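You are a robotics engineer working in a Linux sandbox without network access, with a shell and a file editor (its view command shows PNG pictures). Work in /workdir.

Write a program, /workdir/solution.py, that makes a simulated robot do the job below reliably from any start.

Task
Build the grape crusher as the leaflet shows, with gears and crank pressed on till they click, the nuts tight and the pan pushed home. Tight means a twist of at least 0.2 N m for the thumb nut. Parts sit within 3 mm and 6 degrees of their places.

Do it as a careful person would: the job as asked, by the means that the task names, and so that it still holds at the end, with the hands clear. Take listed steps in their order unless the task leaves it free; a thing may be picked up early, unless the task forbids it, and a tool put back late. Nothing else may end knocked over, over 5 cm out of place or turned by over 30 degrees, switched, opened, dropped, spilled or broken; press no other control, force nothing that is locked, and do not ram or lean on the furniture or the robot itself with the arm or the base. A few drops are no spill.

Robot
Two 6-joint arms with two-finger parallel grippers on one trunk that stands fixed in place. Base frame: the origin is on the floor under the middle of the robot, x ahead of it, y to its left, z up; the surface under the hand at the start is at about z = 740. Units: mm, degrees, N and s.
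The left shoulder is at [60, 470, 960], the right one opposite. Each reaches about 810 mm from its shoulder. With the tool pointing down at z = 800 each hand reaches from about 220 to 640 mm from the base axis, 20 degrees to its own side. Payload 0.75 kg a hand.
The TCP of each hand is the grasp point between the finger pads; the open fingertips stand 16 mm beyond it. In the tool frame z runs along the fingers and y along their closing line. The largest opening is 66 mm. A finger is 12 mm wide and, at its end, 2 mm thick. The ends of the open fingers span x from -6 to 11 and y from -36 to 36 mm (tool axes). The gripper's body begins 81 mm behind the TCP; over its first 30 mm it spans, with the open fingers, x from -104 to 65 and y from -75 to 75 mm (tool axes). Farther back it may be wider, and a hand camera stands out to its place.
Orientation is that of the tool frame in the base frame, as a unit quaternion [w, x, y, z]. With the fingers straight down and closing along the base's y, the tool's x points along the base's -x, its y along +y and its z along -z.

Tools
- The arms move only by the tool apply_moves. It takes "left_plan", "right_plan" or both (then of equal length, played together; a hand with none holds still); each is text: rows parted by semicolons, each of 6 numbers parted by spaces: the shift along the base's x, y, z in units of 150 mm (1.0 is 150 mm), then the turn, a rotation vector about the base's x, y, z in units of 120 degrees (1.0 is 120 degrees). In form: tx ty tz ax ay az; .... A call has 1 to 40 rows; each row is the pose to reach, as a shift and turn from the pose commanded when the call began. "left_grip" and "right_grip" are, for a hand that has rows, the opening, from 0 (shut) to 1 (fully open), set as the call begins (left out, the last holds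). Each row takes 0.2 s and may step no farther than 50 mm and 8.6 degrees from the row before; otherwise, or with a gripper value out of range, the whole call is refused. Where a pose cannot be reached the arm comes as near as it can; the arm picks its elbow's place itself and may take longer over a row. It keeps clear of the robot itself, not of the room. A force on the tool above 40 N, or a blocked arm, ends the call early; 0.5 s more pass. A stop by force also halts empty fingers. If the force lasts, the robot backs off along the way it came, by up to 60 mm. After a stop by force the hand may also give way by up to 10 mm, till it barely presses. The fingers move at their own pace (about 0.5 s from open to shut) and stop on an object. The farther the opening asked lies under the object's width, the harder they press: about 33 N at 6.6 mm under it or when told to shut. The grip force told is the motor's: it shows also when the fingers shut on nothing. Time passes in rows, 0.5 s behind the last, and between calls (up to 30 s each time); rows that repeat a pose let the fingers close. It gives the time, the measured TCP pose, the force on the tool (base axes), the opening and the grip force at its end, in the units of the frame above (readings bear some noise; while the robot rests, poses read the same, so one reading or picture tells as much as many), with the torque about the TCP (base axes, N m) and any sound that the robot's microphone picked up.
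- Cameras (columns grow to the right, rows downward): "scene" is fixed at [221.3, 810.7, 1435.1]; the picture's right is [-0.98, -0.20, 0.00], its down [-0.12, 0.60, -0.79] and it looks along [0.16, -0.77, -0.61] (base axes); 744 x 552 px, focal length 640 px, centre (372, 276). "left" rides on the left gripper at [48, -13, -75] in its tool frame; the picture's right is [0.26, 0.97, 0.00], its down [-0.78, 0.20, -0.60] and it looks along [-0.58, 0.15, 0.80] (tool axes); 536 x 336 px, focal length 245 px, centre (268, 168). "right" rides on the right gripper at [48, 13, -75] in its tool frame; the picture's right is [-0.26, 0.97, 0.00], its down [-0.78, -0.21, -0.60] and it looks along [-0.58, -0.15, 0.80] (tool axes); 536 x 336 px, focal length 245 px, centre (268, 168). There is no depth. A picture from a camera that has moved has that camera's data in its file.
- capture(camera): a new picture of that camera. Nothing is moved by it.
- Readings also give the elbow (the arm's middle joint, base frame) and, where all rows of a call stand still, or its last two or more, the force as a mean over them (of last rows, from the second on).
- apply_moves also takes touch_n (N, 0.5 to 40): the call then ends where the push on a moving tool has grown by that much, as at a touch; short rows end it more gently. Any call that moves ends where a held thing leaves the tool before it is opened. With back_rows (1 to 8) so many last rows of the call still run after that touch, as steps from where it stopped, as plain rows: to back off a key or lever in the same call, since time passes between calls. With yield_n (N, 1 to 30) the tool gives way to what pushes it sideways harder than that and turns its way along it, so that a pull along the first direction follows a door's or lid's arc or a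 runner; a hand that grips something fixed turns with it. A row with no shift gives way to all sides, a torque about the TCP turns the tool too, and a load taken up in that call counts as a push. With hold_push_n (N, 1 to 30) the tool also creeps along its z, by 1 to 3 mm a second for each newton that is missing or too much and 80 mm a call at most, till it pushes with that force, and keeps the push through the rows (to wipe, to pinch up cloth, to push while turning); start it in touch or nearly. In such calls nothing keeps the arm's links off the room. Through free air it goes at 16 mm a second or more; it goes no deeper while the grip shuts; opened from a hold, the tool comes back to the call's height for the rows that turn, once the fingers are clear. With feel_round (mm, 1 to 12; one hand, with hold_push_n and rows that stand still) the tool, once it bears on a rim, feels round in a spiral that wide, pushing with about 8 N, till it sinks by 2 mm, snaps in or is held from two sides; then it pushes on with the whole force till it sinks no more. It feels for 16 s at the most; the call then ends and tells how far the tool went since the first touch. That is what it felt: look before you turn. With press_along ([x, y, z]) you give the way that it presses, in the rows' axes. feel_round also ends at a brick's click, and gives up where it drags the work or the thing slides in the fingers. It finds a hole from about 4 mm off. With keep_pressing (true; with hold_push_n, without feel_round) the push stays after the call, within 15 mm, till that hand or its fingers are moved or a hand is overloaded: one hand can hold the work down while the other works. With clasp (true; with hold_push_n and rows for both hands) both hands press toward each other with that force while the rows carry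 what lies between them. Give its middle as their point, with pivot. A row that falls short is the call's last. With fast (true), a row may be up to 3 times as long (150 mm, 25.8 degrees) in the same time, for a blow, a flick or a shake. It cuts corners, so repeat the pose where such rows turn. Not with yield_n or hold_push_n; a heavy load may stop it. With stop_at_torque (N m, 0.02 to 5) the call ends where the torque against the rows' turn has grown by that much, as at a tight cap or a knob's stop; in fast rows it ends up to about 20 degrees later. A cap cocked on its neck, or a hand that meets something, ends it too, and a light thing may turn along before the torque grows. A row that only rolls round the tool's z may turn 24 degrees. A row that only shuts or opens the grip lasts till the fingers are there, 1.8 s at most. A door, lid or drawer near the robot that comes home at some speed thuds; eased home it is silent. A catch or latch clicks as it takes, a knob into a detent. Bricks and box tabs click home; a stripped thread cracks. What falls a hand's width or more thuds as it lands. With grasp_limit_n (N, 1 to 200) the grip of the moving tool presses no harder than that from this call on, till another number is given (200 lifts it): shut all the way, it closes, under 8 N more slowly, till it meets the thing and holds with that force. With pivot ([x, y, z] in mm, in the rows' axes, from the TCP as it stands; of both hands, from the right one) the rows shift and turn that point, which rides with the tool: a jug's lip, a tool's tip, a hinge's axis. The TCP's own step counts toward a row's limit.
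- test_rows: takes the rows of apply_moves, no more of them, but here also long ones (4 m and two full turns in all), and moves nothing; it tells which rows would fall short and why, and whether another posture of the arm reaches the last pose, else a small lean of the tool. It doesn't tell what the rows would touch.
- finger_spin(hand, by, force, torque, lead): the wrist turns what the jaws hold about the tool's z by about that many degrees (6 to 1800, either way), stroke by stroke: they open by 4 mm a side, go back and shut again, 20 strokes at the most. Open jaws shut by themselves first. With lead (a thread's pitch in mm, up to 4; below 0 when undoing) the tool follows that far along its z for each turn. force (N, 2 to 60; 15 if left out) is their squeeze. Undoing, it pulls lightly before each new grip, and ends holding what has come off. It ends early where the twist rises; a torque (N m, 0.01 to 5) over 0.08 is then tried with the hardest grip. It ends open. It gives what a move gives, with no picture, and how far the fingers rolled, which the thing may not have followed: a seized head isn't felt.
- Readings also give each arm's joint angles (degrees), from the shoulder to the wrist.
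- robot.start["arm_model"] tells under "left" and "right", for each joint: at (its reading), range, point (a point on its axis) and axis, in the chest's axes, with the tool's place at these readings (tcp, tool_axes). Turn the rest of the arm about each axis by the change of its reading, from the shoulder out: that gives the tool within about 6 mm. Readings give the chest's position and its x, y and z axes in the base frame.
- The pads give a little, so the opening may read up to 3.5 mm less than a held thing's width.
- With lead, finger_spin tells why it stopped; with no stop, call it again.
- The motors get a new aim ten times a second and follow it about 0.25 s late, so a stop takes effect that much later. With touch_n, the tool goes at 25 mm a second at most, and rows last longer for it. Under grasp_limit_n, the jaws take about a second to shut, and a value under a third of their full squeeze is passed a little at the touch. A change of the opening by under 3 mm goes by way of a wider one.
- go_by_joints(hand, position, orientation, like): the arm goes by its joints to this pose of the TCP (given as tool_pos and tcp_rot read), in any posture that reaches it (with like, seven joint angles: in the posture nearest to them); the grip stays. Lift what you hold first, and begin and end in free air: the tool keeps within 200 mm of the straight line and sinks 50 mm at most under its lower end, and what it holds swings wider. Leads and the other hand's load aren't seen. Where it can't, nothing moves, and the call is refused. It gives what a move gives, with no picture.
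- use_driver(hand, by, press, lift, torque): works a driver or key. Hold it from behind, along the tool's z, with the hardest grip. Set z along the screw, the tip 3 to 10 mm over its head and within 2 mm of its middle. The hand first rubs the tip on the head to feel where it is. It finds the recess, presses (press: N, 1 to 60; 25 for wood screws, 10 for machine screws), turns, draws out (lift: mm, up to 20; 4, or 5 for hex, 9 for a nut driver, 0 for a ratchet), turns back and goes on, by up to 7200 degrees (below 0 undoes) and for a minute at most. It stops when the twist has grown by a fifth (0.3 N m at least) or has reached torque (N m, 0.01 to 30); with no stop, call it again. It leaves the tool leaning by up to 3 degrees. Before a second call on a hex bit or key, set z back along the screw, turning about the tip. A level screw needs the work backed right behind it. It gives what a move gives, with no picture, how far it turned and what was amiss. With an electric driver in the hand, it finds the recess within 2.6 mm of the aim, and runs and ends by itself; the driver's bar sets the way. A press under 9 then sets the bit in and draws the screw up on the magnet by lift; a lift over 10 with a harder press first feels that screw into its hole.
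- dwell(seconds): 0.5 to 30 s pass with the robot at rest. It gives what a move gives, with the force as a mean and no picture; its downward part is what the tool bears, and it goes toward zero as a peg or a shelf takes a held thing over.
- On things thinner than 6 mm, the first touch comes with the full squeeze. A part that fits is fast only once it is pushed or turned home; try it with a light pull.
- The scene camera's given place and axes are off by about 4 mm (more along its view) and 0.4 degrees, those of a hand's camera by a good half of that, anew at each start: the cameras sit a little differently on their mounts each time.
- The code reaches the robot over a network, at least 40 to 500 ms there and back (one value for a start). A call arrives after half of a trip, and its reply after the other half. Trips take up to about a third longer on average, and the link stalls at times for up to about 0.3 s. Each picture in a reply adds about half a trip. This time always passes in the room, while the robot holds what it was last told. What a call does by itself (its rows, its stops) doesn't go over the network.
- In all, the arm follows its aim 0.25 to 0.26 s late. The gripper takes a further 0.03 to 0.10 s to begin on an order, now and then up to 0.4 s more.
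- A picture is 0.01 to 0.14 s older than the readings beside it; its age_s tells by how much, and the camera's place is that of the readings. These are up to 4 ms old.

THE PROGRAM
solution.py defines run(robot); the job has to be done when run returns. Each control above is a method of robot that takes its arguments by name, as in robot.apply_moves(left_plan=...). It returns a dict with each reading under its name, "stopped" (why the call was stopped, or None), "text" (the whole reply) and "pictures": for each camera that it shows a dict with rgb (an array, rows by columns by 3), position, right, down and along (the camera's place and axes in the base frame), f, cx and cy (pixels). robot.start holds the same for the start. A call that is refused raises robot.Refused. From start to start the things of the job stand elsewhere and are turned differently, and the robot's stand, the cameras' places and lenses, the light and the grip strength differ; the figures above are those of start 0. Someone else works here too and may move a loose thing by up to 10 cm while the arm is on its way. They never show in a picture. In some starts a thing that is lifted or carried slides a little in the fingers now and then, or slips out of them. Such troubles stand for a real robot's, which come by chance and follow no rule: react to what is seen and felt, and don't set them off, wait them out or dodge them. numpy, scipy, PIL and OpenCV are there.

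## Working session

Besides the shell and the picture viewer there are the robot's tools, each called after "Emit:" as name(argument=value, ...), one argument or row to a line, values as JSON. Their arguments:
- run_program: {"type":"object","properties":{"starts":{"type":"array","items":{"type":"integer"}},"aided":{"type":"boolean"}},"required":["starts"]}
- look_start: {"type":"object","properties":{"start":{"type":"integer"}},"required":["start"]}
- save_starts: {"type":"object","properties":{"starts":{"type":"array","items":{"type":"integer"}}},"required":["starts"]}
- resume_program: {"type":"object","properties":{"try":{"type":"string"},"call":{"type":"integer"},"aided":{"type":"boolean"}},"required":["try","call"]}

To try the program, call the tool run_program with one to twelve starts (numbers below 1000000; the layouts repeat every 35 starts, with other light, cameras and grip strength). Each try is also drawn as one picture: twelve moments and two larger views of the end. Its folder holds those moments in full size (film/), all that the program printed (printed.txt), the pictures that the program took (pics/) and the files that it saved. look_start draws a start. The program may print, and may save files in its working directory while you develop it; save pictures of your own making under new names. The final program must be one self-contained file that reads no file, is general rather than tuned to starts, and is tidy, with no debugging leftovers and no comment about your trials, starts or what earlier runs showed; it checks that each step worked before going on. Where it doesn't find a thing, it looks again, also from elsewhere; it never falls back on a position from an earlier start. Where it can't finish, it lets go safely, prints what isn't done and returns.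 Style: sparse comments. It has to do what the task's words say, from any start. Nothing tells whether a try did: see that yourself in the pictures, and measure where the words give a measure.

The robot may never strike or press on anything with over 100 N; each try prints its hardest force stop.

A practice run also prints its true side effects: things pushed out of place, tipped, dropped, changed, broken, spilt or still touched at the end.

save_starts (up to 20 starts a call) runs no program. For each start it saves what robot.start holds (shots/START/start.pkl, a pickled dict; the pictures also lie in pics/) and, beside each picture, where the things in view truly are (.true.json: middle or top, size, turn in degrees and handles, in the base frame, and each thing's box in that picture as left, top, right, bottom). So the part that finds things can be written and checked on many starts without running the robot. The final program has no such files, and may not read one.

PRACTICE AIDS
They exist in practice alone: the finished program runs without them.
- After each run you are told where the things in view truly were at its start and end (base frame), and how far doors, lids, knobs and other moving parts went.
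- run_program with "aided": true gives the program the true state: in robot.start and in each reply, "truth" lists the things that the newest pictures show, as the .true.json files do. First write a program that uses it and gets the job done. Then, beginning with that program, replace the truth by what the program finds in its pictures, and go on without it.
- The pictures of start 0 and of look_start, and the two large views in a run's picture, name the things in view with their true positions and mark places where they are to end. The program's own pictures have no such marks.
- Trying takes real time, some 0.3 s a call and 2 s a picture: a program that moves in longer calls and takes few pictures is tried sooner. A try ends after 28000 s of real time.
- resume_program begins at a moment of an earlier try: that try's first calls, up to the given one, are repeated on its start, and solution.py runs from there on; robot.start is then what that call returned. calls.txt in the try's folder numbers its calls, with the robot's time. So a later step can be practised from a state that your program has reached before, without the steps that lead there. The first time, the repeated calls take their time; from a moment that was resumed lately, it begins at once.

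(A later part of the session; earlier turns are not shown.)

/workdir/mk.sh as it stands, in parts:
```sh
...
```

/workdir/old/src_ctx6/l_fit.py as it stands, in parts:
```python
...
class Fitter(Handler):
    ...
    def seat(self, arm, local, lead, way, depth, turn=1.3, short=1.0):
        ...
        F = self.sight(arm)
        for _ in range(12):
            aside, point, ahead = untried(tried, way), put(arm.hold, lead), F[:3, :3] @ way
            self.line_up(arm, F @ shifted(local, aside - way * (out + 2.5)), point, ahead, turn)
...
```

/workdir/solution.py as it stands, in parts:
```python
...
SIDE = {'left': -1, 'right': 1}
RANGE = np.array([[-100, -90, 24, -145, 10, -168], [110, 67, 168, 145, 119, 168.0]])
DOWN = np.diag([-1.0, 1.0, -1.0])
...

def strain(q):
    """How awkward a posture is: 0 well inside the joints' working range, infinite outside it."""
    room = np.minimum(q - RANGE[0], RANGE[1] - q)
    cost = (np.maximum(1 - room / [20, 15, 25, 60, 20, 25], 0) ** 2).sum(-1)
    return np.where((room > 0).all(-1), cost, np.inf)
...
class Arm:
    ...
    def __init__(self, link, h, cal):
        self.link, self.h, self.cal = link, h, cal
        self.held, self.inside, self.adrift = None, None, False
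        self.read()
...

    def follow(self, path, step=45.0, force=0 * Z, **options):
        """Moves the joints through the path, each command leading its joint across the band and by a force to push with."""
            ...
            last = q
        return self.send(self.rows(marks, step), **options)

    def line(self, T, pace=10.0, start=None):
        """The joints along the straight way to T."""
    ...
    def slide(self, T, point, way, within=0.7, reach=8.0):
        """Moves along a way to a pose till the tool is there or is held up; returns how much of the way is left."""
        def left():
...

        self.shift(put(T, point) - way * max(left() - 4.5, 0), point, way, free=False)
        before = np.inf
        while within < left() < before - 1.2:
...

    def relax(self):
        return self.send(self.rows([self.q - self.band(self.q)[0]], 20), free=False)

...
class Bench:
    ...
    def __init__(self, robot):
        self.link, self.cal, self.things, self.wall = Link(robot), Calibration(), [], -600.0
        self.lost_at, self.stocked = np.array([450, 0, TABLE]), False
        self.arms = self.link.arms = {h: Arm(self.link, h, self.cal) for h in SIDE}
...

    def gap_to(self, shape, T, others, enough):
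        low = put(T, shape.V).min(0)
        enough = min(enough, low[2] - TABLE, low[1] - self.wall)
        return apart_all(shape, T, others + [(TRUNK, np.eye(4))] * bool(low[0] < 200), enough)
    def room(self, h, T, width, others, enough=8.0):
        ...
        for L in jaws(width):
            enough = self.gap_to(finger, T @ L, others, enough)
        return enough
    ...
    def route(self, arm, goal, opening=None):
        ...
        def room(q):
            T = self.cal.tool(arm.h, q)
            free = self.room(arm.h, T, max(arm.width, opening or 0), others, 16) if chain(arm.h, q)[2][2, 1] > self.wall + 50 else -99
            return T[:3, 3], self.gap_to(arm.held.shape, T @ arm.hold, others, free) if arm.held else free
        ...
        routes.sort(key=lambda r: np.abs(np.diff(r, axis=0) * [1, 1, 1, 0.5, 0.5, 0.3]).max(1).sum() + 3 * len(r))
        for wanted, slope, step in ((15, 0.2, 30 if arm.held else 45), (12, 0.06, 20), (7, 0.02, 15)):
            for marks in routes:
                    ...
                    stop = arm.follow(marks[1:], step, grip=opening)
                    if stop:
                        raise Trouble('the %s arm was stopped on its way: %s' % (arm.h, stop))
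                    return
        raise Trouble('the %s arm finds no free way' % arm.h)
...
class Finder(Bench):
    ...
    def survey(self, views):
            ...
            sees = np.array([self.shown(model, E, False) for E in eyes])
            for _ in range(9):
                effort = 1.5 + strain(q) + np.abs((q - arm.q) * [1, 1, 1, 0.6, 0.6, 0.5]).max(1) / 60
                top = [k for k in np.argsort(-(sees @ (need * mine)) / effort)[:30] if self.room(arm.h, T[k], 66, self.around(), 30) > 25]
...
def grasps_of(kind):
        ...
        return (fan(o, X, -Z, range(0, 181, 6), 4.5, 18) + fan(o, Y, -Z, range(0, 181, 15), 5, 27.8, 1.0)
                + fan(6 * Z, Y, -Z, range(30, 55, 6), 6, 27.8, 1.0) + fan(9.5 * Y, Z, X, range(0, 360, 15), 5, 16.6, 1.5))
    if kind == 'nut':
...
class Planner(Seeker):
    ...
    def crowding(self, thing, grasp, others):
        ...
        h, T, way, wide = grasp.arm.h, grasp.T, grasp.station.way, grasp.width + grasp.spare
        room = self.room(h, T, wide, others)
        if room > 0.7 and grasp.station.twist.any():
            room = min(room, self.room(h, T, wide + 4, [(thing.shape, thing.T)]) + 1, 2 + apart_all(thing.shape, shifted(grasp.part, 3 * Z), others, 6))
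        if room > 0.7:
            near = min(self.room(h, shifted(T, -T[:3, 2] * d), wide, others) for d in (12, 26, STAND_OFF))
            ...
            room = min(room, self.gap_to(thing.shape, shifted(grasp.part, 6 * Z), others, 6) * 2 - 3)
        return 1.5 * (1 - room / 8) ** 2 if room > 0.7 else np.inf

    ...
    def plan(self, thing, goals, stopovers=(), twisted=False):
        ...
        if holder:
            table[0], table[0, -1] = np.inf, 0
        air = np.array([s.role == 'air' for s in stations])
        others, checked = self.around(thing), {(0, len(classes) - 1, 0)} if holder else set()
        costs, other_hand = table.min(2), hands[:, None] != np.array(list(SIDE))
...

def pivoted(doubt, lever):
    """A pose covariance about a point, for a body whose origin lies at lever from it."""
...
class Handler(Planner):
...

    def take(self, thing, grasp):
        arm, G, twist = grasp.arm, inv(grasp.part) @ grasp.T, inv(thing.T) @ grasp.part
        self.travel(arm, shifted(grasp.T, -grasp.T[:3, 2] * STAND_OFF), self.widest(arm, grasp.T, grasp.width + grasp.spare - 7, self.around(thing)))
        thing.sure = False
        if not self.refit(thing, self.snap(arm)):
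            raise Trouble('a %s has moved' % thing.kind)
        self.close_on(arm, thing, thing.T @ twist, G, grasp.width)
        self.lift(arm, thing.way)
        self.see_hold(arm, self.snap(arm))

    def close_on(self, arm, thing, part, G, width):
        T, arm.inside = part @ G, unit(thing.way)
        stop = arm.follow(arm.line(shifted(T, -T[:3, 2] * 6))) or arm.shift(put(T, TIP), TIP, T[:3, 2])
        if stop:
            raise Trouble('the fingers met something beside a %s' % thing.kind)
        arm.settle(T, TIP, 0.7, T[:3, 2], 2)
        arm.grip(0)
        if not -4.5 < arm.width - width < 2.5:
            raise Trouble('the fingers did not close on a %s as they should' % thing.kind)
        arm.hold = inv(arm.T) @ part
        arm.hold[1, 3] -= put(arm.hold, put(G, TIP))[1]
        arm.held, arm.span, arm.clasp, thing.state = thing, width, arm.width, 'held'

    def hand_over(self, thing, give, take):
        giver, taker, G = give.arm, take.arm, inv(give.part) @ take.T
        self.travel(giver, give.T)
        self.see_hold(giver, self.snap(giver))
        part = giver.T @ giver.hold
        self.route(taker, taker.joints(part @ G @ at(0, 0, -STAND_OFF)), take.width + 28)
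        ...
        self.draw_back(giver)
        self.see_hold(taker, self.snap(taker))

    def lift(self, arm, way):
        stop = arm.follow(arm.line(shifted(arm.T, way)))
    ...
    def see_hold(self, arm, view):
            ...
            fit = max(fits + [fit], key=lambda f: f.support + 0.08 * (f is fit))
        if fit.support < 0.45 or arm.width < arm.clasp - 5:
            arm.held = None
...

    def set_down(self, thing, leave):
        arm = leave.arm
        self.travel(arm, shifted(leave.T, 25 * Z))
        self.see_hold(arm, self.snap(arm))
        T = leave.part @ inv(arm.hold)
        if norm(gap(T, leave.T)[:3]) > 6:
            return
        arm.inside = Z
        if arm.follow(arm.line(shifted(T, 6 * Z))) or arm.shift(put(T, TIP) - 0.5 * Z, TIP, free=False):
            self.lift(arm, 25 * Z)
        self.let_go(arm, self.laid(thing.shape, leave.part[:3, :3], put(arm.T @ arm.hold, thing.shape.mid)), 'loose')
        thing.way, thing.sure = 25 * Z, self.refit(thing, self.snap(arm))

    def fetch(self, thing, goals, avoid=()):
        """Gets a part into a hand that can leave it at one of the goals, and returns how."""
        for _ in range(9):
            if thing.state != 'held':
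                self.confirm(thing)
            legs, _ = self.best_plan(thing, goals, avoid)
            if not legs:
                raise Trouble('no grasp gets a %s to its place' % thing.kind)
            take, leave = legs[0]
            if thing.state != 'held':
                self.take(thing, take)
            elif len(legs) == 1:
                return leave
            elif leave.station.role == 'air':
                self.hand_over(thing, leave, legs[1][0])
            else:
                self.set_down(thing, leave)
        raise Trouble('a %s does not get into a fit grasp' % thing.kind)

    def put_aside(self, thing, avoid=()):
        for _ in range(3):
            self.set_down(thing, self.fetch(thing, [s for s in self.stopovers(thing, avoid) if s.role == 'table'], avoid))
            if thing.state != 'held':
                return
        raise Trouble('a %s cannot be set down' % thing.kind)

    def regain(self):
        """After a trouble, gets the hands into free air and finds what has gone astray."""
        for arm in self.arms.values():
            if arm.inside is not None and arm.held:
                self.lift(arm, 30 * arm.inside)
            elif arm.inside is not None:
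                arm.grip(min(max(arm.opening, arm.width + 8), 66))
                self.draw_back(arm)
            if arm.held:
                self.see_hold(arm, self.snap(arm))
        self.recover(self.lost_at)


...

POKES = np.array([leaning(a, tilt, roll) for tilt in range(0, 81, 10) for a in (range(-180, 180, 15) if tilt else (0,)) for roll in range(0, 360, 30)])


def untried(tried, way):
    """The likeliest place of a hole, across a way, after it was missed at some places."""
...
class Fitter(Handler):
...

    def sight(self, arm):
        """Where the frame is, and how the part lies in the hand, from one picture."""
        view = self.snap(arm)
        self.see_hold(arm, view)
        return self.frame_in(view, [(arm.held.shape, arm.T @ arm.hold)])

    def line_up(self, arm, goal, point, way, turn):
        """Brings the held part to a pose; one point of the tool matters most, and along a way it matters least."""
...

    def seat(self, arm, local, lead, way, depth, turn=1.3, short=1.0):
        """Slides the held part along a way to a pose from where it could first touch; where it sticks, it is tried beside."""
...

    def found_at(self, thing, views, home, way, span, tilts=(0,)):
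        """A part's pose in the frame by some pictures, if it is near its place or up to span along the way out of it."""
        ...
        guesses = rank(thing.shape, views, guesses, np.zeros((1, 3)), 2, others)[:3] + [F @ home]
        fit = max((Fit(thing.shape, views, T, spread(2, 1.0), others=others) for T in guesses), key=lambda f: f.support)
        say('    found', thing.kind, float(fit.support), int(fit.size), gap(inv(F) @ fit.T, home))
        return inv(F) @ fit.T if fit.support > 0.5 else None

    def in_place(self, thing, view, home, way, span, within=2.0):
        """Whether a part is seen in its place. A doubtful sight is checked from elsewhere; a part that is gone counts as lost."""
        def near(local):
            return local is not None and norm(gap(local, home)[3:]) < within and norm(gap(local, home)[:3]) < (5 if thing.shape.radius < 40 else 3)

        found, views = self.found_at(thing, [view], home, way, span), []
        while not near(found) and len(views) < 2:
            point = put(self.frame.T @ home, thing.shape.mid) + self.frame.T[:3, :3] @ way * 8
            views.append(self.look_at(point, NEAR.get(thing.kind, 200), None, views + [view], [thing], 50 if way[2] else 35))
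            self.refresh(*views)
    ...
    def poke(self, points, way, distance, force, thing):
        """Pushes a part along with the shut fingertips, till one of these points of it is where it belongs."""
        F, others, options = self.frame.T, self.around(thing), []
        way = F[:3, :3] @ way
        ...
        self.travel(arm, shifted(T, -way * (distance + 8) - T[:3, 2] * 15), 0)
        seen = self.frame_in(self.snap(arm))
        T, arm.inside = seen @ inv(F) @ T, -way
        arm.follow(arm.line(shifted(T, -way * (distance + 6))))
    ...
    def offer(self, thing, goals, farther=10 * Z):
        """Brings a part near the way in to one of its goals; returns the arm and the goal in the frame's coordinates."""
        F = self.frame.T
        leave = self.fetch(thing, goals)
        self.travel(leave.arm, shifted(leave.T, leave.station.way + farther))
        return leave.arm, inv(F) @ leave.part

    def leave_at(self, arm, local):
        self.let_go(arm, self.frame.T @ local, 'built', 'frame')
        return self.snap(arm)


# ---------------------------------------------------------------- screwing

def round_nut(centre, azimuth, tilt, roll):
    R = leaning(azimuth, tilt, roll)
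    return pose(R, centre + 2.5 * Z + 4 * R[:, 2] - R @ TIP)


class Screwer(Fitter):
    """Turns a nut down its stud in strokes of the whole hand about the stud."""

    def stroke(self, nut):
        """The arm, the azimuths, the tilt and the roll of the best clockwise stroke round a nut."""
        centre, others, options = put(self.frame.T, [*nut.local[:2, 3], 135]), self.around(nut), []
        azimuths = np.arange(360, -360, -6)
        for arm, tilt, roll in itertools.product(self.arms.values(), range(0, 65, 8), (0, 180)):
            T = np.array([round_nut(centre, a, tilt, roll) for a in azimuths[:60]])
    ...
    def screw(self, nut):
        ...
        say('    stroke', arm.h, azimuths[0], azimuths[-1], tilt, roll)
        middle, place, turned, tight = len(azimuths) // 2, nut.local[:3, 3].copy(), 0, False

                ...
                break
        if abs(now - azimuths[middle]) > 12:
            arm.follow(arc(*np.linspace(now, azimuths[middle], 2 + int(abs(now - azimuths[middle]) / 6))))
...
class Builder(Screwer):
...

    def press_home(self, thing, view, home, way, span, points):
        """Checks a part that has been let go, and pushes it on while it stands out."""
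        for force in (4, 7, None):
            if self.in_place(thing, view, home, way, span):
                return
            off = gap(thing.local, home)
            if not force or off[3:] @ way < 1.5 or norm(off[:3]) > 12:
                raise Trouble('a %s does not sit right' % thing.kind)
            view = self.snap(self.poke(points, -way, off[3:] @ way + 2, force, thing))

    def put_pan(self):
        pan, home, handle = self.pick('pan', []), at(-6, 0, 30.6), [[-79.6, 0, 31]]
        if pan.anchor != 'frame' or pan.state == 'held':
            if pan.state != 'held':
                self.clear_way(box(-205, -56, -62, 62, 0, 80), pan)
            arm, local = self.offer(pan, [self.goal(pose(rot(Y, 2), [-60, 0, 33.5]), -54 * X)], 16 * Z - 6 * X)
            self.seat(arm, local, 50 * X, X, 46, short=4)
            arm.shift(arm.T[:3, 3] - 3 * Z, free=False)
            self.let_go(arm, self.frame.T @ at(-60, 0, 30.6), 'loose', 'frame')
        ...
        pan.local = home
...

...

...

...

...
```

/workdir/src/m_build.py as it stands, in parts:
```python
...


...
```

```bash
cd /workdir; cat > /tmp/e1.py <<'P'
exec(open('/workdir/tools/ed.py').read())
sub('c_kin', "[110, 67, 168, 145, 119, 168.0]", "[110, 68, 168, 145, 119, 168.0]")
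sub('c_kin', "cost = (np.maximum(1 - room / [20, 15, 25, 60, 20, 25], 0) ** 2).sum(-1)", "cost = np.maximum(1 - room / [20, 15, 25, 60, 20, 25], 0) ** 2 @ [1, 1, 2, 1, 1, 1]")
sub('c_kin', "def strain(q):", '''def within_reach(h, T):
    """The pose T, drawn toward the shoulder if the arm would have to stretch for it."""
    out = T[:3, 3] - T[:3, 2] * HAND - shoulder(h)
    return shifted(T, -unit(out) * max(norm(out) - 599, 0))


def strain(q):''')

sub('f_arm', "self.held, self.inside, self.adrift = None, None, False", "self.held, self.inside, self.adrift, self.worn = None, None, False, False")
between('f_arm', "        self.shift(put(T, point) - way * max(left() - 4.5, 0)", "        before = np.inf", '''        start = left()
        for _ in range(2):
            if left() > max(start - 4, within):
                self.shift(put(T, point) - way * max(start - 6, 0), point, way, free=False)
        if left() > start - 4:
            return left()
''')
sub('f_arm', '''"""Moves along a way to a pose till the tool is there or is held up; returns how much of the way is left."""''',
 '''"""Moves along a way to a pose, most gently at first, till the tool is there or is held up; returns what is left."""''')
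sub('f_arm', "    def follow(self, path, step=45.0, force=0 * Z, **options):", "    def follow(self, path, step=45.0, force=0 * Z, pause=0, **options):")
sub('f_arm', "        return self.send(self.rows(marks, step), **options)\n\n    def line", "        return self.send([self.aim] * pause + self.rows(marks, step), **options)\n\n    def line")
sub('f_arm', '''    def relax(self):
        return self.send(self.rows([self.q - self.band(self.q)[0]], 20), free=False)''', '''    def relax(self, grip=None):
        return self.send(self.rows([self.q - self.band(self.q)[0]], 20), grip, free=False)''')

sub('g_room', '''    def gap_to(self, shape, T, others, enough):
        low = put(T, shape.V).min(0)
        enough = min(enough, low[2] - TABLE, low[1] - self.wall)''', '''    def gap_to(self, shape, T, others, enough, floor=TABLE):
        low = put(T, shape.V).min(0)
        enough = min(enough, low[2] - floor, low[1] - self.wall)''')
sub('g_room', "            enough = self.gap_to(finger, T @ L, others, enough)", "            enough = self.gap_to(finger, T @ L, others, enough, TABLE - 1.5)")
sub('g_room', "self.lost_at, self.stocked = np.array([450, 0, TABLE]), False", "self.lost_at, self.stocked, self.bumped = np.array([450, 0, TABLE]), False, False")
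sub('g_room', "        for wanted, slope, step in ((15, 0.2, 30 if arm.held else 45), (12, 0.06, 20), (7, 0.02, 15)):",
 "        for wanted, slope, step in [(40, 0.4, 25)] * self.bumped + [(15, 0.2, 30 if arm.held else 45), (12, 0.06, 20), (7, 0.02, 15)]:")
sub('g_room', "max(arm.width, opening or 0), others, 16)", "max(arm.width, opening or 0), others, 41 if self.bumped else 16)")
sub('g_room', '''                    if stop:
                        raise Trouble('the %s arm was stopped''', '''                    if stop:
                        self.bumped |= 'force' in stop or 'blocked' in stop
                        raise Trouble('the %s arm was stopped''')

sub('j_plan', "fan(6 * Z, Y, -Z, range(30, 55, 6), 6, 27.8, 1.0)", "fan([-1, 0, 5.6], Y, -Z, range(30, 55, 6), 6, 27.8, 1.0)")
sub('j_plan', '''            room = min(room, self.room(h, T, wide + 4, [(thing.shape, thing.T)]) + 1, 2 + apart_all(thing.shape, shifted(grasp.part, 3 * Z), others, 6))
''', '''            room = min(room, self.room(h, T, wide + 4, [(thing.shape, thing.T)]) + 1)
            price = 4 * (apart_all(thing.shape, shifted(grasp.part, 3 * Z), others, 6) < -1)
''')
sub('j_plan', "        room = self.room(h, T, wide, others)\n", "        room, price = self.room(h, T, wide, others), 0\n")
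sub('j_plan', "return 1.5 * (1 - room / 8) ** 2 if room > 0.7 else np.inf", "return price + 1.5 * (1 - room / 8) ** 2 if room > 0.7 else np.inf")
sub('j_plan', '''            table[0], table[0, -1] = np.inf, 0
''', '''            table[0], table[0, -1] = np.inf, 0
            table[1:1 + len(goals), -1] += 10 * holder.worn
''')

between('k_hand', "    def take(self, thing, grasp):", "    def hand_over(", '''    def take(self, thing, grasp):
        arm, G, twist = grasp.arm, inv(grasp.part) @ grasp.T, inv(thing.T) @ grasp.part
        self.travel(arm, shifted(grasp.T, -grasp.T[:3, 2] * STAND_OFF), self.widest(arm, grasp.T, grasp.width + grasp.spare - 7, self.around(thing)))
        thing.sure = False
        if not self.refit(thing, self.snap(arm)):
            raise Trouble('a %s has moved' % thing.kind)
        self.close_on(arm, thing, thing.T @ twist, G, grasp.width)
        self.lift(arm)
        self.check_hold(arm, 0.6 + norm(grasp.station.twist) / 30)

    def close_on(self, arm, thing, part, G, width):
        T = part @ G
        arm.inside = T[:3, 3] + thing.way
        stop = arm.follow(arm.line(shifted(T, -T[:3, 2] * 6))) or arm.shift(put(T, TIP), TIP, T[:3, 2])
        if stop:
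            raise Trouble('the fingers met something beside a %s' % thing.kind)
        arm.settle(T, TIP, 0.7, T[:3, 2], 2)
        arm.grip(0)
        if not -4.5 < arm.width - width < 2.5:
            raise Trouble('the fingers did not close on a %s as they should' % thing.kind)
        arm.hold = inv(arm.T) @ part
        arm.hold[1, 3] -= put(arm.hold, put(G, TIP))[1]
        arm.held, arm.span, arm.clasp, arm.worn, thing.state = thing, width, arm.width, False, 'held'

''')
between('k_hand', "    def lift(self, arm, way):", "    def set_down(", '''    def lift(self, arm):
        """Draws a held part out to where its hand is free again; one that does not come is let go."""
        thing, T = arm.held, within_reach(arm.h, pose(arm.T[:3, :3], arm.inside))
        if arm.follow(arm.line(T)) or norm(T[:3, 3] - arm.T[:3, 3]) > 12:
            thing.sure = False
            self.let_go(arm, arm.T @ arm.hold, thing.anchor)
            raise Trouble('a %s did not come away' % thing.kind)
        arm.inside = None

    def see_hold(self, arm, view, play=0.25):
        """Finds how a part lies between the fingers, if it still does. It counts as having slid only if that fits clearly better."""
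        thing, tool, others = arm.held, arm.T, self.around()
        T, pad, R = tool @ arm.hold, put(tool, TIP - 4 * Z), tool[:3, :3]
        doubt, sigmas = pivoted(spread([2, 5, 2], [2.5, 0.4, 2.5], R), T[:3, 3] - pad), (5, 4, 3, 2, 1.4, 1, 0.8, 0.8)
        kept = Fit(thing.shape, [view], T, doubt * play ** 2, sigmas[2:], others, True)
        fits = [(kept.support + 0.04, kept)] + [(f.support, f) for f in [Fit(thing.shape, [view], T, doubt, sigmas, others, True)]]
        if max(f.support for _, f in fits) < 0.7:
            steps = np.arange(-9, 9.1, 1.5)
            guesses = rank(thing.shape, [view], [about(pad, rot(R[:, 1], a)) @ T for a in range(-45, 46, 3)], lattice(steps, [0], steps) @ R.T, 3, others, True)
            fits += [(f.support - 0.05, f) for f in (Fit(thing.shape, [view], U, doubt, sigmas, others, True) for U in guesses[:4])]
        fit = max(fits, key=lambda f: f[0])[1]
        if fit.support < 0.42 or arm.width < min(arm.clasp - 5, arm.clasp) or arm.width < arm.clasp / 3:
            return None
        arm.hold = inv(tool) @ fit.T
        return fit

    def check_hold(self, arm, play=0.25):
        if not self.see_hold(arm, self.snap(arm), play):
            thing, arm.held = arm.held, None
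            self.lose(thing, arm.T)

    def let_go(self, arm, T, anchor=None):
        """Opens the fingers and draws them back, leaving the part at T."""
        thing = arm.held
        arm.grip(self.widest(arm, arm.T, arm.span, self.around()))
        arm.held, thing.state = None, 'loose'
        thing.put_at(T, anchor)
        self.draw_back(arm)

    def draw_back(self, arm, way=None):
        way = -arm.T[:3, 2] * STAND_OFF if way is None else way
        arm.inside = None
        arm.follow(arm.line(within_reach(arm.h, shifted(arm.T, way))), free=False)

''')
sub('k_hand', "arm.width < min(arm.clasp - 5, arm.clasp) or arm.width < arm.clasp / 3", "arm.width < arm.clasp - 5")
sub('k_hand', "        self.see_hold(giver, self.snap(giver))\n", "        self.check_hold(giver)\n")
sub('k_hand', "        self.see_hold(taker, self.snap(taker))\n", "        self.check_hold(taker, 0.8)\n")
between('k_hand', "    def set_down(", "    def fetch(", '''    def set_down(self, thing, leave):
        arm = leave.arm
        self.travel(arm, shifted(leave.T, 25 * Z))
        self.check_hold(arm)
        T = leave.part @ inv(arm.hold)
        if norm(gap(T, leave.T)[:3]) > 6:
            return
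        arm.inside = arm.T[:3, 3]
        if arm.follow(arm.line(shifted(T, 6 * Z))) or arm.shift(put(T, TIP) - 0.5 * Z, TIP, free=False):
            raise Trouble('a %s met something on its way down' % thing.kind)
        self.let_go(arm, self.laid(thing.shape, leave.part[:3, :3], put(arm.T @ arm.hold, thing.shape.mid)))
        thing.way, thing.sure = 25 * Z, self.refit(thing, self.snap(arm))

    def fingertip(self, points, way, distance, thing):
        """The price, arm, tool pose and touching point of the best push with shut fingers that ends at one of some points."""
        others, options, best = self.around(thing), [], (np.inf,)
        tips = np.vstack([put(L, FINGER.solids[0][:4]) for L in jaws(0)])
        weights = np.exp(POKES.transpose(0, 2, 1) @ way @ tips.T)
        touch = weights @ tips / weights.sum(1, keepdims=True)
        for arm, (k, point) in itertools.product(self.arms.values(), enumerate(points)):
            T = np.array([pose(R, point - R @ p) for R, p in zip(POKES, touch)])
            cost = self.reach_costs(arm.h, T, -way * (distance + 12)) + (np.degrees(np.arccos(np.clip(POKES[:, :, 2] @ way, -1, 1))) / 45) ** 2
            options += [(c + 0.2 * k + 0.3 * (np.abs(arm.q - PARKED).max() < 8), arm, U, p) for c, U, p in zip(cost, T, touch) if np.isfinite(c)]
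        for cost, arm, T, tip in sorted(options, key=lambda o: o[0]):
            if cost < best[0]:
                before, room = shifted(T, -way * (distance + 4)), self.room(arm.h, T, 0, others)
                if room > 0.5:
                    room = min(room, self.room(arm.h, before, 0, others), self.room(arm.h, before, 0, [(thing.shape, thing.T)]) + 3)
                best = min(best, (cost + 4 * (1 - room / 8) ** 2 if room > 0.5 else np.inf, arm, T, tip), key=lambda b: b[0])
        return best

    def nudge(self, thing):
        """Pushes a part that no grasp reaches toward where there is more room and the arms are less stretched."""
        P, others, options = put(thing.T, thing.shape.dots), self.around(thing), []
        middle, lifted = put(thing.T, thing.shape.mid), shifted(thing.T, 4 * Z)
        standing = [(t.shape, t.T) for t in self.things if t.state == 'fixed' and not t.kind.endswith('board')]
        for way, distance in itertools.product(ring(2, 0, 1, 16), (25, 50)):
            end = middle + way * distance
            if min(self.gap_to(thing.shape, shifted(lifted, way * distance * share), others, 2) for share in (0.3, 0.6, 1)) > 0:
                stretch = min(norm(end - shoulder(h)) for h in SIDE)
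                options.append((stretch / 30 - apart_all(thing.shape, shifted(thing.T, way * distance), standing, 90) / 20, way, distance))
        best = (np.inf,)
        for price, way, distance in sorted(options, key=lambda o: o[0]):
            if price < best[0]:
                along, across = (P - middle) @ way, (P - middle) @ np.cross(way, Z)
                touch = middle + way * (along[np.abs(across) < 5].min() + distance)
                cost, *push = self.fingertip([touch, touch + 3 * Z], way, distance, thing)
                best = min(best, (price + cost / 3, way, distance, *push), key=lambda b: b[0])
        if not np.isfinite(best[0]):
            raise Trouble('no hand reaches a %s' % thing.kind)
        _, way, distance, arm, T, _ = best
        say('    nudge', way, distance, arm.h, T[:3, 2])
        start = shifted(T, -way * (distance + 6))
        self.travel(arm, within_reach(arm.h, start @ at(0, 0, -25)), 0)
        arm.inside, thing.sure = arm.T[:3, 3], False
        arm.follow(arm.line(start))
        arm.settle(start, TIP, 1.5, way, 2)
        arm.follow(arm.line(T, 5), 10, free=False)
        thing.put_at(shifted(thing.T, way * distance))
        self.draw_back(arm, -way * 8 - arm.T[:3, 2] * 30)

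''')
sub('k_hand', '''            if not legs:
                raise Trouble('no grasp gets a %s to its place' % thing.kind)
''', '''            if not legs and (thing.state == 'held' or thing.anchor):
                raise Trouble('no grasp gets a %s to its place' % thing.kind)
            if not legs:
                self.nudge(thing)
                continue
''')
sub('k_hand', "        for _ in range(9):\n            if thing.state != 'held':", "        for _ in range(12):\n            if thing.state != 'held':")
between('k_hand', "    def regain(self):", None, '''    def regain(self):
        """After a trouble, gets the hands into free air and finds what has gone astray."""
        for arm in self.arms.values():
            if arm.inside is not None and arm.held:
                self.lift(arm)
            elif arm.inside is not None:
                arm.grip(min(max(arm.opening, arm.width + 8), 66))
                self.draw_back(arm)
            if arm.held:
                self.check_hold(arm)
        self.recover(self.lost_at)
''')
sub('k_hand', "def pivoted(", "POKES = np.array([leaning(a, tilt, roll) for tilt in range(0, 81, 10) for a in (range(-180, 180, 15) if tilt else (0,)) for roll in range(0, 360, 30)])\n\n\ndef pivoted(")

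between('l_fit', "POKES = ", "def untried", "")
between('l_fit', "    def sight(self, arm):", "    def line_up(", '''    def sight(self, arm):
        """Where the frame is, and how the part lies in the hand, from one picture; None if it has left the hand."""
        view = self.snap(arm)
        return self.frame_in(view, [(arm.held.shape, arm.T @ arm.hold)]) if self.see_hold(arm, view) else None

''')
between('l_fit', "    def seat(self", "    def found_at(", '''    def seat(self, arm, local, lead, way, depth, short, turn=1.3):
        """Slides the held part along a way from where it could first touch, till it is at most a little short of a pose.

        Where it sticks, it is drawn back and tried beside."""
        F, tried, first = self.sight(arm), [], arm.hold
        if F is not None:
            arm.inside = arm.T[:3, 3]
            if arm.follow(arm.line(F @ shifted(local, -way * (depth + 6)) @ inv(arm.hold))):
                raise Trouble('a %s met something on its way' % arm.held.kind)
            F = self.sight(arm)
        while F is not None and len(tried) < 10:
            aside, point, ahead = untried(tried, way), put(arm.hold, lead), F[:3, :3] @ way
            self.line_up(arm, F @ shifted(local, aside - way * (depth + 2.5)), point, ahead, turn)
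            say('    peck from', gap(inv(F) @ arm.T @ arm.hold, local), 'aside', aside)
            left = arm.slide(F @ shifted(local, aside) @ inv(arm.hold), point, ahead, min(0.7 * short, 1.5))
            miss = put(inv(F) @ arm.T, point) - put(local, lead)
            F = self.sight(arm)
            if F is None:
                return self.frame.T
            off = gap(inv(F) @ arm.T @ arm.hold, local)
            say('    peck to', miss, 'left', float(left), 'seen', off, arm.force, truth(self, arm.held.kind))
            if left < short + 0.5 and -off[3:] @ way < short + 1.5 and norm(off[:3]) < 8 * turn:
                return F
            tried.append(miss - way * (miss @ way))
            arm.follow(arm.line(shifted(arm.T, -ahead * (depth + 3 - left))), 15, free=False)
            if norm(gap(arm.hold, first)[:3]) > 12 or norm(put(arm.hold, lead) - put(first, lead)) > 4 + arm.held.shape.radius / 15:
                break
        arm.worn = True
        raise Trouble('a %s does not go in' % arm.held.kind)

''')
sub('l_fit', '''        fit = max((Fit(thing.shape, views, T, spread(2, 1.0), others=others) for T in guesses), key=lambda f: f.support)
''', '''        fits = [Fit(thing.shape, views, T, spread(2, 1.0), others=others) for T in guesses]
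        fit = max(fits, key=lambda f: f.support + 0.03 * (f is fits[-1]))
''')
sub('l_fit', "way, span, within=2.0):", "way, span):")
sub('l_fit', "norm(gap(local, home)[3:]) < within and", "norm(gap(local, home)[3:]) < 2.6 and")
sub('l_fit', '''        found, views = self.found_at(thing, [view], home, way, span), []
''', '''        home = min(home @ spins(thing.kind), key=lambda T: norm(gap(T, thing.local)[:3]))
        found, views = self.found_at(thing, [view], home, way, span) if view else None, []
''')
sub('l_fit', "None, views + [view], [thing]", "None, views + [view] * bool(view), [thing]")
between('l_fit', "        F, others, options = self.frame.T, self.around(thing), []", "        seen = self.frame_in(self.snap(arm))", '''        F = self.frame.T
        way = F[:3, :3] @ way
        price, *push = self.fingertip(put(F, points), way, distance, thing)
        if not np.isfinite(price):
            raise Trouble('no finger can push a %s' % thing.kind)
        arm, T, tip = push
        say('    poke plan', arm.h, float(price), T[:3, 2], put(inv(F) @ T, tip))
        self.travel(arm, shifted(T, -way * (distance + 8) - T[:3, 2] * 15), 0)
''')
sub('l_fit', "T, arm.inside = seen @ inv(F) @ T, -way", "T, arm.inside = seen @ inv(F) @ T, arm.T[:3, 3]")
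sub('l_fit', "self.let_go(arm, self.frame.T @ local, 'built', 'frame')", "self.let_go(arm, self.frame.T @ local, 'frame')")

between('m_build', "        F = self.frame.T\n        self.travel(arm, tool(azimuths[middle])", "        if abs(now - azimuths[middle]) > 12:", '''        F = self.frame.T
        self.travel(arm, tool(azimuths[middle]) @ at(0, 0, -STAND_OFF), 38)
        F, arm.inside, now = self.frame_in(self.snap(arm)), arm.T[:3, 3], azimuths[middle]
        arm.follow(arm.line(tool(now)))
        unseen = np.inf
        while stops < 2 and turned < 12 * 360:
            if arm.follow(arc(now, *azimuths[azimuths > now][::-1])):
                raise Trouble('the fingers met something beside a nut')
            if unseen > 300 or stops:
                view, unseen = self.snap(arm, False), 0
                F, found = self.frame_in(view, [(nut.shape, nut.T)]), self.found_at(nut, [view], at(*place[:2], NUT - 2), Z, 12)
                place[2] = place[2] if found is None else np.clip(found[2, 3], NUT - 1, 146)
                nut.local = at(*place)
            arm.settle(tool(azimuths[0]), TIP, 2.3, Z, 2, 9)
            arm.grip(0)
            if not 21 < arm.width < 28:
                raise Trouble('the fingers did not close on a nut as they should')
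            stop = arm.follow(arc(*azimuths[1:]), force=-Z * (7 if place[2] > NUT + 4 else 2), free=False, stop_at_torque=0.3)
            now = azimuth_now()
            say('    turn', int(turned), float(place[2]), 'w', arm.width, 'by', float(azimuths[0] - now), 'tip', put(inv(F) @ arm.T, TIP) - place, arm.force, arm.torque, (stop or '')[:60], truth(self, 'nut', place))
            stops = stops + 1 if stop and 'torque' in stop and place[2] < NUT + 2.5 else 0
            turned, unseen = turned + max(azimuths[0] - now, 20), unseen + max(azimuths[0] - now, 20)
            arm.relax(38)
        tight = stops == 2
''')
sub('m_build', "middle, place, turned, tight = len(azimuths) // 2, nut.local[:3, 3].copy(), 0, False", "middle, place, turned, stops = len(azimuths) // 2, nut.local[:3, 3].copy(), 0, 0")
sub('m_build', "[*nut.local[:2, 3], 135]", "[*nut.local[:2, 3], NUT]")
sub('m_build', "def round_nut(", "AXIS, NUT = 100.6, 135.8\n\n\ndef round_nut(")
between('m_build', "    def press_home(self", "    def steps(self):", '''    def press_home(self, thing, view, home, way, span, points):
        """Checks a part that has been let go, and pushes it on while it stands out."""
        for force in (4, 7, None):
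            if self.in_place(thing, view, home, way, span):
                return
            out = (thing.local - home)[:3, 3] @ way
            if not force or out < 1.5 or angle(thing.local[:3, 0 if thing.kind.endswith('roller') else 2], home[:3, 2]) % 90 > 99:
                raise Trouble('a %s does not sit right' % thing.kind)
            view = self.snap(self.poke(points, -way, out + 2, force, thing))

    def lower(self, kind, home, goals, entry, engaged, points, turn=1.3):
        """Lowers a part from the height at which it could first touch, lets it go once it is engaged, and sees that it is down."""
        thing, view = self.pick(kind, goals), None
        if thing.state == 'held' or thing.anchor != 'frame' or thing.failures % 3 == 0:
            arm, local = self.offer(thing, goals)
            self.seat(arm, local, np.zeros(3), -Z, entry - local[2, 3], max(engaged - local[2, 3], 1.5), turn)
            view = self.leave_at(arm, min(home @ spins(kind), key=lambda T: norm(gap(T, local)[:3])))
        self.press_home(thing, view, home, Z, entry - home[2, 3], points)

    def put_pan(self):
        pan, home, handle = self.pick('pan', []), at(-6, 0, 31), [[-79.6, 0, 31]]
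        if pan.anchor != 'frame' or pan.state == 'held' or pan.failures % 3 == 0:
            if pan.state != 'held':
                self.clear_way(box(-205, -56, -62, 62, 0, 80), pan)
            arm, local = self.offer(pan, [self.goal(pose(rot(Y, 2), [-60, 0, 33.5]), -54 * X)], 16 * Z - 6 * X)
            self.seat(arm, local, 50 * X, X, 46, 4)
            arm.shift(arm.T[:3, 3] - 3 * Z, free=False)
            self.let_go(arm, self.frame.T @ at(-60, 0, 31), 'frame')
        view = self.snap(self.poke(handle, X, -6 - pan.local[0, 3], 4, pan))
        pan.local = home
        self.press_home(pan, view, home, -X, 56, handle)

    def put_block(self, x, y):
        home = at(x, y, 96)
        goals = [self.goal(shifted(home, 2 * Z), 32 * Z), self.goal(at(x, y, 118.8), 12 * Z, 10)]
        self.lower('block', home, goals, 123.3, 118, [[x + dx, y + dy, 95] for dx in (-2, -5, -7.5) for dy in (0, 2.5, -2.5)])

    def put_roller(self, kind, y):
        goals = [self.goal(at(0, y, AXIS + d), (34 - d) * Z, d / 5) for d in (0, 3, 6, 9, 12)]
        self.lower(kind, at(0, y, AXIS), goals, 130, 105, [[0, y, AXIS + 19.6]])

    def put_bar(self, x):
        goals = [self.goal(pose(rot(Y, -r), [x, 0, 121]), 28 * Z, r / 2) for r in (0, 4, 8)]
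        self.lower('bar', at(x, 0, 117), goals, 141.5, 130, [[x, y, 126] for y in (0, 15, -15)], 0.45)

    def put_hopper(self):
        self.lower('hopper', at(0, 0, 126), [self.goal(at(0, 0, 129), 21 * Z)], 142, 135, [[0, y, 127.7] for y in (65, -65)], 0.45)

    def press_on(self, thing, goals, lead, depth):
        """Slides a gear or the crank on its shaft, turning it to and fro where teeth meet, and presses till it clicks."""
        arm, local = self.offer(thing, goals, -8 * X)
        clicks = self.link.clicks
        F = self.seat(arm, shifted(local, (7 - depth) * X), lead * X, X, 7, 3)
        point, ahead = put(arm.hold, lead * X), F[:3, 0]
        for a in (0, 7, -7, 13, -13, 4, -4):
            T = F @ local @ pose(rot(X, a)) @ inv(arm.hold)
            if a:
                arm.follow(arm.line(shifted(T, -ahead * (left + 2.5))), 10, free=False)
            left = arm.slide(T, point, ahead, 1.5)
            say('    slide', a, float(left), arm.force, truth(self, thing.kind))
            if left < 5:
                break
        for force in (5, 8, 11):
            if self.link.clicks == clicks:
                arm.push(force * (ahead - 0.25 * Z), point, ahead)
                say('    push', force, gap(inv(F) @ arm.T @ arm.hold, local), arm.force, self.link.clicks - clicks)
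        arm.relax()
        self.cal.loosen('frame', 2, 1)
        if self.link.clicks == clicks:
            arm.worn = True
            raise Trouble('the %s does not click' % thing.kind)
        local = local @ pose(rot(X, a))
        view, thing.state = self.leave_at(arm, local), 'built'
        found = self.found_at(thing, [view], local, -X, depth)
        thing.local = local if found is None else pose(found[:3, :3], local[:3, 3])

    def put_gear(self, kind, y):
        mate = [t.local for t in self.things if t.kind.endswith('gear') and t.state == 'built']
        phases = [15 - math.degrees(math.atan2(mate[0][2, 1], mate[0][1, 1]))] if mate else range(0, 30, 6)
        depth = 10 if y > 0 else 30.2
        self.press_on(self.pick(kind, []), [self.goal(pose(rot(X, a), [-65.7, y, AXIS]), -(depth + 7) * X) for a in phases], 5, depth)

    def put_nut(self, x, y):
        nut = next((t for t in self.things if t.kind == 'nut' and t.anchor and t.state != 'held' and norm(t.local[:2, 3] - [x, y]) < 9), None)
        if not nut:
            goals = [self.goal(at(x, y, 142.5), 16 * Z)]
            nut = self.pick('nut', goals)
            arm, local = self.offer(nut, goals)
            self.seat(arm, local, -8 * Z, -Z, 7.5, 2.5)
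            self.leave_at(arm, at(x, y, 142))
        view = self.screw(nut)
        if not self.in_place(nut, view, at(x, y, NUT), Z, 12):
            raise Trouble('a nut is not down')

    def put_crank(self):
        goals = [self.goal(pose(rot(X, a), [-80.3, -21, AXIS]), -27 * X, (a / 60) ** 2) for a in range(-48, 49, 12)]
        self.press_on(self.pick('crank', []), goals, 9, 19.4)

''')
sub('m_build', " or angle(thing.local[:3, 0 if thing.kind.endswith('roller') else 2], home[:3, 2]) % 90 > 99:", " or angle(thing.local[:3, 0] * np.sign(thing.local[0, 0]), X) > 15:")
sub('x_dev', '''def truth(b, name):
    return [(t['centre'], t['yaw'], t.get('tilt')) for t in b.link.truth or [] if name in t['name'] and norm(np.array(t['centre'][:2]) - b.frame.T[:2, 3]) < 150]''',
'''def truth(b, name, place=None):
    held = [a.T[:3, 3] for a in b.arms.values() if a.held]
    near = put(b.frame.T, place) if place is not None else held[0] if held else b.frame.T[:3, 3]
    T = [t for t in b.link.truth or [] if name.split()[-1] in t['name'] and 'board' not in t['name'] and norm(np.array(t['centre']) - near) < 70]
    fr = [t for t in b.link.truth or [] if 'frame' in t['name']]
    if fr: TRUTH['frame'] = np.array(fr[0]['centre']) + [13, 0, -71]
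    t = min(T, key=lambda t: norm(np.array(t['centre']) - near), default=None)
    return 'T%s y%d t%d' % (np.round(t['centre'] - TRUTH.get('frame', 0)).astype(int).tolist(), t['yaw'], t.get('tilt')) if t else \'\'''')
between('x_dev', "def _see_hold(", "Handler.see_hold = ", '''def _see_hold(self, arm, view, *a):
    H = arm.hold
    fit = _see(self, arm, view, *a)
    if not fit: say('  ! see_hold fails, width', arm.width); return fit
    say('    hold', arm.held.kind, 'sup', float(fit.support), 'size', int(fit.size), 'change', gap(arm.hold, H), 'width', arm.width) if fit.support < 0.55 or np.abs(gap(arm.hold, H)).max() > 2 else 0; return fit
''')
sub('x_dev', "        b.arms[h].__dict__.update(d)\n", "        b.arms[h].__dict__.update(d)\n        b.arms[h].inside = None\n")
P
python /tmp/e1.py && cat > src/t8.py <<'P'

def run(robot):
    import traceback
    b = Builder(robot)
    if 'STATE' in globals():
        import base64; restore(b, pickle.loads(base64.b64decode(STATE)))
    else:
        b.take_stock()
        checkpoint(b, 'stock')
    steps = b.steps()
    names = [n for n, _ in steps]
    only = 'nut%d' % (int(abs(robot.start['left_tool_pos'][0]) * 10) % 4)
    for name, step in steps[names.index(AFTER) + 1 if globals().get('AFTER') in names else 0:]:
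        if name in globals().get('SKIP', ()) or globals().get('ONE_NUT') and name.startswith('nut') and name != only: continue
        for k in range(globals().get('TRIES', 6)):
            try:
                if k: b.regain()
                step(); break
            except Trouble as e:
                say('TROUBLE', name, e)
            except Exception:
                say('CRASH', traceback.format_exc())
            if b.link.last['time'] > globals().get('LIMIT', 1e9): say('TIME UP'); return
        else:
            say('GAVE UP', name); return
        checkpoint(b, name)
        if name == globals().get('UNTIL') or b.link.last['time'] > globals().get('LIMIT', 1e9): return
P
./mk.sh t8 && python -m pyflakes solution.py 2>/dev/null | head; grep -n "def loadv" -A14 tools/dev2.py
```

```text
45:def loadv(f, cal=None):
46-    "a view saved by x_dev; cal = the calibration to place it with (else the one at the time)"
47-    r=pickle.load(open(f,'rb')); pic=dict(r['pic'],rgb=cv2.imdecode(r['rgb'],1)[...,::-1]); v=View(pic); v.rec=r; v.name=f.split('/')[-1][:-4]
48-    v.hand,v.q,v.width=r['hand'],r['q'],r['width']
49-    if cal is None:
50-        cal=Calibration(); cal.x=r['x']; cal.base=r['base']
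51-    v.cal=cal; v.T=cal.camera(v.hand,v.q); v.set_fingers(cal.tool(v.hand,v.q),v.width); return v
52-def loadcal(d):
53-    c=Calibration(); c.x,c.cov,c.seen,c.base=pickle.load(open(d+'/cal.pkl','rb')); return c
54-def bench(d,cls=None,calfile=True,k=-1):
55-    "an offline bench with the views of a run"
56-    b=(cls or Finder).__new__(cls or Finder); fs=sorted(glob.glob(d+'/v*.pkl'))
57-    b.cal=loadcal(d); b.things=[]; b.wood={}; b.wall=b.cal.fixture("frame")[1,3]+WALL; b.all=[loadv(f,b.cal) for f in fs]; return b
```

```bash
cd /workdir; cat > /tmp/e2.py <<'P'
exec(open('/workdir/tools/ed.py').read())
sub('f_arm', "force=0 * Z, pause=0, **options):", "force=0 * Z, **options):")
sub('f_arm', "self.send([self.aim] * pause + self.rows(marks, step)", "self.send(self.rows(marks, step)")
sub('k_hand', '''        if fit.support < 0.42 or arm.width < arm.clasp - 5:
            return None
        arm.hold = inv(tool) @ fit.T
''', '''        if arm.width < 4 and (arm.span > 6 or fit.support < 0.42):
            return None
        if fit.support > 0.42:
            arm.hold = inv(tool) @ fit.T
''')
sub('k_hand', "arm.held, arm.span, arm.clasp, arm.worn, thing.state = thing, width, arm.width, False, 'held'", "arm.held, arm.span, arm.worn, thing.state = thing, width, False, 'held'")
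sub('m_build', "def lower(self, kind, home, goals, entry, engaged, points, turn=1.3):", "def lower(self, kind, home, goals, entry, engaged, points, turn=1.3, lead=0):")
sub('m_build', "self.seat(arm, local, np.zeros(3), -Z, entry", "self.seat(arm, local, lead * Z, -Z, entry")
sub('m_build', "for dy in (0, 2.5, -2.5)])", "for dy in (0, 2.5, -2.5)], lead=-8)")
sub('m_build', "        while stops < 2 and turned < 12 * 360:", "        while stops < (2 if place[2] < NUT + 2.5 else 5) and turned < 12 * 360:")
sub('m_build', "if stop and 'torque' in stop and place[2] < NUT + 2.5 else 0", "if stop and 'torque' in stop else 0")
sub('m_build', "        tight = stops == 2\n", "        tight = turned < 12 * 360\n")
sub('m_build', '''        view = self.screw(nut)
        if not self.in_place(nut, view, at(x, y, NUT), Z, 12):
            raise Trouble('a nut is not down')
''', '''        self.screw(nut)
        nut.state = 'built'
''')
sub('m_build', "            raise Trouble('a nut does not get tight')\n        return self.snap(arm)\n", "            raise Trouble('a nut does not get tight')\n")
P
python /tmp/e2.py; cat > /tmp/d3.py <<'P'
exec(open('/workdir/tools/off.py').read())
def lg(legs): return [(leg(a)+'/tw%s'%np.round(a.station.twist),leg(c)) for a,c in legs or []]
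b=offline('/workdir/runs/033_start9/ck_long.pkl')
t=[t for t in b.things if t.kind=='bar' and t.T[0,3]>640][0]
goals=[b.goal(pose(rot(Y, -r), [50, 0, 121]), 28 * Z, r / 2) for r in (0, 4, 8)]
t0=time.time(); legs,p=b.best_plan(t,goals); print(p,lg(legs),time.time()-t0)
for a in b.arms.values(): a.settle=lambda *x:None
t0=time.time(); b.nudge(t); print(time.time()-t0)
t0=time.time(); legs,p=b.best_plan(t,goals); print(p,lg(legs),time.time()-t0)
b=offline('/workdir/runs/033_start0/ck_block2.pkl')
t=[t for t in b.things if t.kind=='block' and t.state=='loose'][0]
goals=[b.goal(at(-50,-21,98),32*Z)]
t0=time.time(); legs,p=b.best_plan(t,goals); print(p,lg(legs),time.time()-t0)
for a in b.arms.values(): a.settle=lambda *x:None
t0=time.time(); b.nudge(t); print(time.time()-t0)
t0=time.time(); legs,p=b.best_plan(t,goals); print(p,lg(legs),time.time()-t0)
P
timeout 500 python /tmp/d3.py
cat > /tmp/d4.py <<'P'
exec(open('/workdir/tools/off.py').read())
ALL={**SHAPES,**FIXTURES,'leaflet':LEAFLET}
for run in ('033_start17','033_start9'):
    hold=None
    for f in sorted(glob.glob('/workdir/runs/%s/v*.pkl'%run)):
        r=pickle.load(open(f,'rb'))
        if not r['hold'] or r['hold'][0]!='block' or r['width']<24: hold=None; continue
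        v=loadv(f); tool=v.cal.tool(v.hand,v.q)
        A=type('A',(),{})(); A.T=tool; A.width=r['width']; A.span=27; A.held=type('T',(),dict(shape=SHAPES['block']))()
        first=hold is None; A.hold=r['hold'][1] if first else hold
        B=type('B',(),dict(around=lambda s:[(ALL[k],T) for k,st,T in r['things'] if st!='held']))()
        fit=Handler.see_hold(B,A,v,0.6 if first else 0.25); hold=A.hold
        tr=min([t for t in r['truth'] if 'block' in t['name']],key=lambda t:norm(np.array(t['centre'])-tool[:3,3]))
        print(run[-2:],f[-7:-4],'true',tr['tilt'],'prior(old) %.1f'%angle((tool@r['hold'][1])[:3,2],Z),'new %.1f sup %.2f'%(angle((tool@hold)[:3,2],Z),fit.support),end=' | ' if int(f[-5])%2 else '\n')
P
timeout 500 python /tmp/d4.py
```

```text
11.162637710571289 [('start:r/w14/lean41/tw[  0. -20.  -0.]', 'table:r/w14/lean36'), ('table:r/w14/lean42/tw[0. 0. 0.]', 'goal:r/w14/lean42')] 2.9697837829589844
    nudge [ 0.38 -0.92  0.  ] 50 right [ 0.48  0.13 -0.87]
  follow right 3 [ 621.61 -143.1   785.7 ]
  follow right 3 [ 633.68 -139.86  764.05]
  follow right 12 [ 655.11 -191.6   764.05]
  follow right 4 [ 637.56 -188.09  790.03]
5.976102113723755
6.265869617462158 [('start:r/w14/lean37/tw[ -1. -10. -12.]', 'goal:r/w14/lean36')] 0.11121582984924316
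inf [] 0.6289615631103516
    nudge [-0.38 -0.92  0.  ] 25 left [ 0.32 -0.56 -0.77]
  follow right 1 [ 231.42 -501.06 1036.45]
  follow left 2 [629.4  108.69 778.57]
  follow left 3 [637.43  94.77 759.42]
  follow left 7 [625.57  66.13 759.42]
  follow left 4 [618.99  90.22 782.4 ]
3.4346814155578613
inf [] 0.6067273616790771
17 067 true 1 prior(old) 0.6 new 1.4 sup 0.77 | 17 068 true 1 prior(old) 0.3 new 0.6 sup 0.75
17 069 true 0 prior(old) 0.3 new 0.9 sup 0.75 | 17 070 true 4 prior(old) 0.1 new 3.3 sup 0.76
17 076 true 1 prior(old) 0.9 new 0.2 sup 0.79
17 077 true 0 prior(old) 0.2 new 0.8 sup 0.64 | 17 080 true 0 prior(old) 0.9 new 0.4 sup 0.78
17 081 true 1 prior(old) 0.4 new 0.5 sup 0.58 | 17 082 true 0 prior(old) 7.8 new 0.4 sup 0.57
17 083 true 9 prior(old) 0.5 new 9.0 sup 0.82 | 17 084 true 1 prior(old) 0.3 new 0.3 sup 0.80
17 087 true 0 prior(old) 0.4 new 1.0 sup 0.82 | 17 088 true 2 prior(old) 0.1 new 0.5 sup 0.62
17 089 true 1 prior(old) 0.3 new 0.1 sup 0.62 | 17 090 true 2 prior(old) 0.2 new 1.4 sup 0.62
17 105 true 0 prior(old) 0.2 new 0.1 sup 0.68 | 17 106 true 0 prior(old) 0.3 new 0.8 sup 0.73
17 107 true 1 prior(old) 0.2 new 0.5 sup 0.72 | 17 108 true 7 prior(old) 0.6 new 6.9 sup 0.70
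17 109 true 8 prior(old) 0.9 new 8.0 sup 0.74 | 17 110 true 13 prior(old) 0.5 new 11.9 sup 0.75
17 111 true 15 prior(old) 0.5 new 14.6 sup 0.76 | 17 112 true 15 prior(old) 0.7 new 14.6 sup 0.78
17 113 true 16 prior(old) 0.9 new 15.3 sup 0.74 | t9 022 true 0 prior(old) 0.4 new 0.9 sup 0.82
t9 023 true 1 prior(old) 0.2 new 1.8 sup 0.79 | t9 036 true 0 prior(old) 0.2 new 1.0 sup 0.71
t9 037 true 3 prior(old) 1.1 new 1.4 sup 0.84 | t9 040 true 0 prior(old) 1.1 new 2.3 sup 0.83
t9 041 true 3 prior(old) 0.4 new 0.2 sup 0.81 | t9 044 true 0 prior(old) 0.9 new 1.9 sup 0.85
t9 045 true 3 prior(old) 0.7 new 0.9 sup 0.78 | t9 046 true 2 prior(old) 0.5 new 0.5 sup 0.77
t9 047 true 1 prior(old) 0.3 new 0.7 sup 0.79 | t9 048 true 1 prior(old) 0.4 new 1.1 sup 0.79
t9 049 true 1 prior(old) 0.9 new 1.1 sup 0.77 | t9 054 true 0 prior(old) 2.2 new 2.7 sup 0.83
t9 055 true 3 prior(old) 0.4 new 0.9 sup 0.78 | t9 058 true 0 prior(old) 0.9 new 0.8 sup 0.76
t9 059 true 2 prior(old) 0.6 new 1.2 sup 0.85 | t9 062 true 1 prior(old) 0.1 new 1.2 sup 0.86
t9 063 true 1 prior(old) 0.1 new 0.6 sup 0.74 | t9 064 true 1 prior(old) 0.5 new 0.8 sup 0.73
t9 065 true 1 prior(old) 0.2 new 0.2 sup 0.76 | t9 066 true 1 prior(old) 0.9 new 1.0 sup 0.74
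t9 067 true 0 prior(old) 0.4 new 0.5 sup 0.74 | t9 068 true 1 prior(old) 0.4 new 0.4 sup 0.76
t9 069 true 1 prior(old) 0.8 new 0.6 sup 0.77 | t9 070 true 0 prior(old) 0.0 new 0.1 sup 0.76
t9 071 true 0 prior(old) 0.4 new 0.2 sup 0.77 | t9 072 true 1 prior(old) 0.5 new 0.7 sup 0.78
t9 073 true 0 prior(old) 0.5 new 0.3 sup 0.76 | t9 074 true 1 prior(old) 0.9 new 1.0 sup 0.78
t9 075 true 1 prior(old) 0.4 new 0.9 sup 0.77 | 
```

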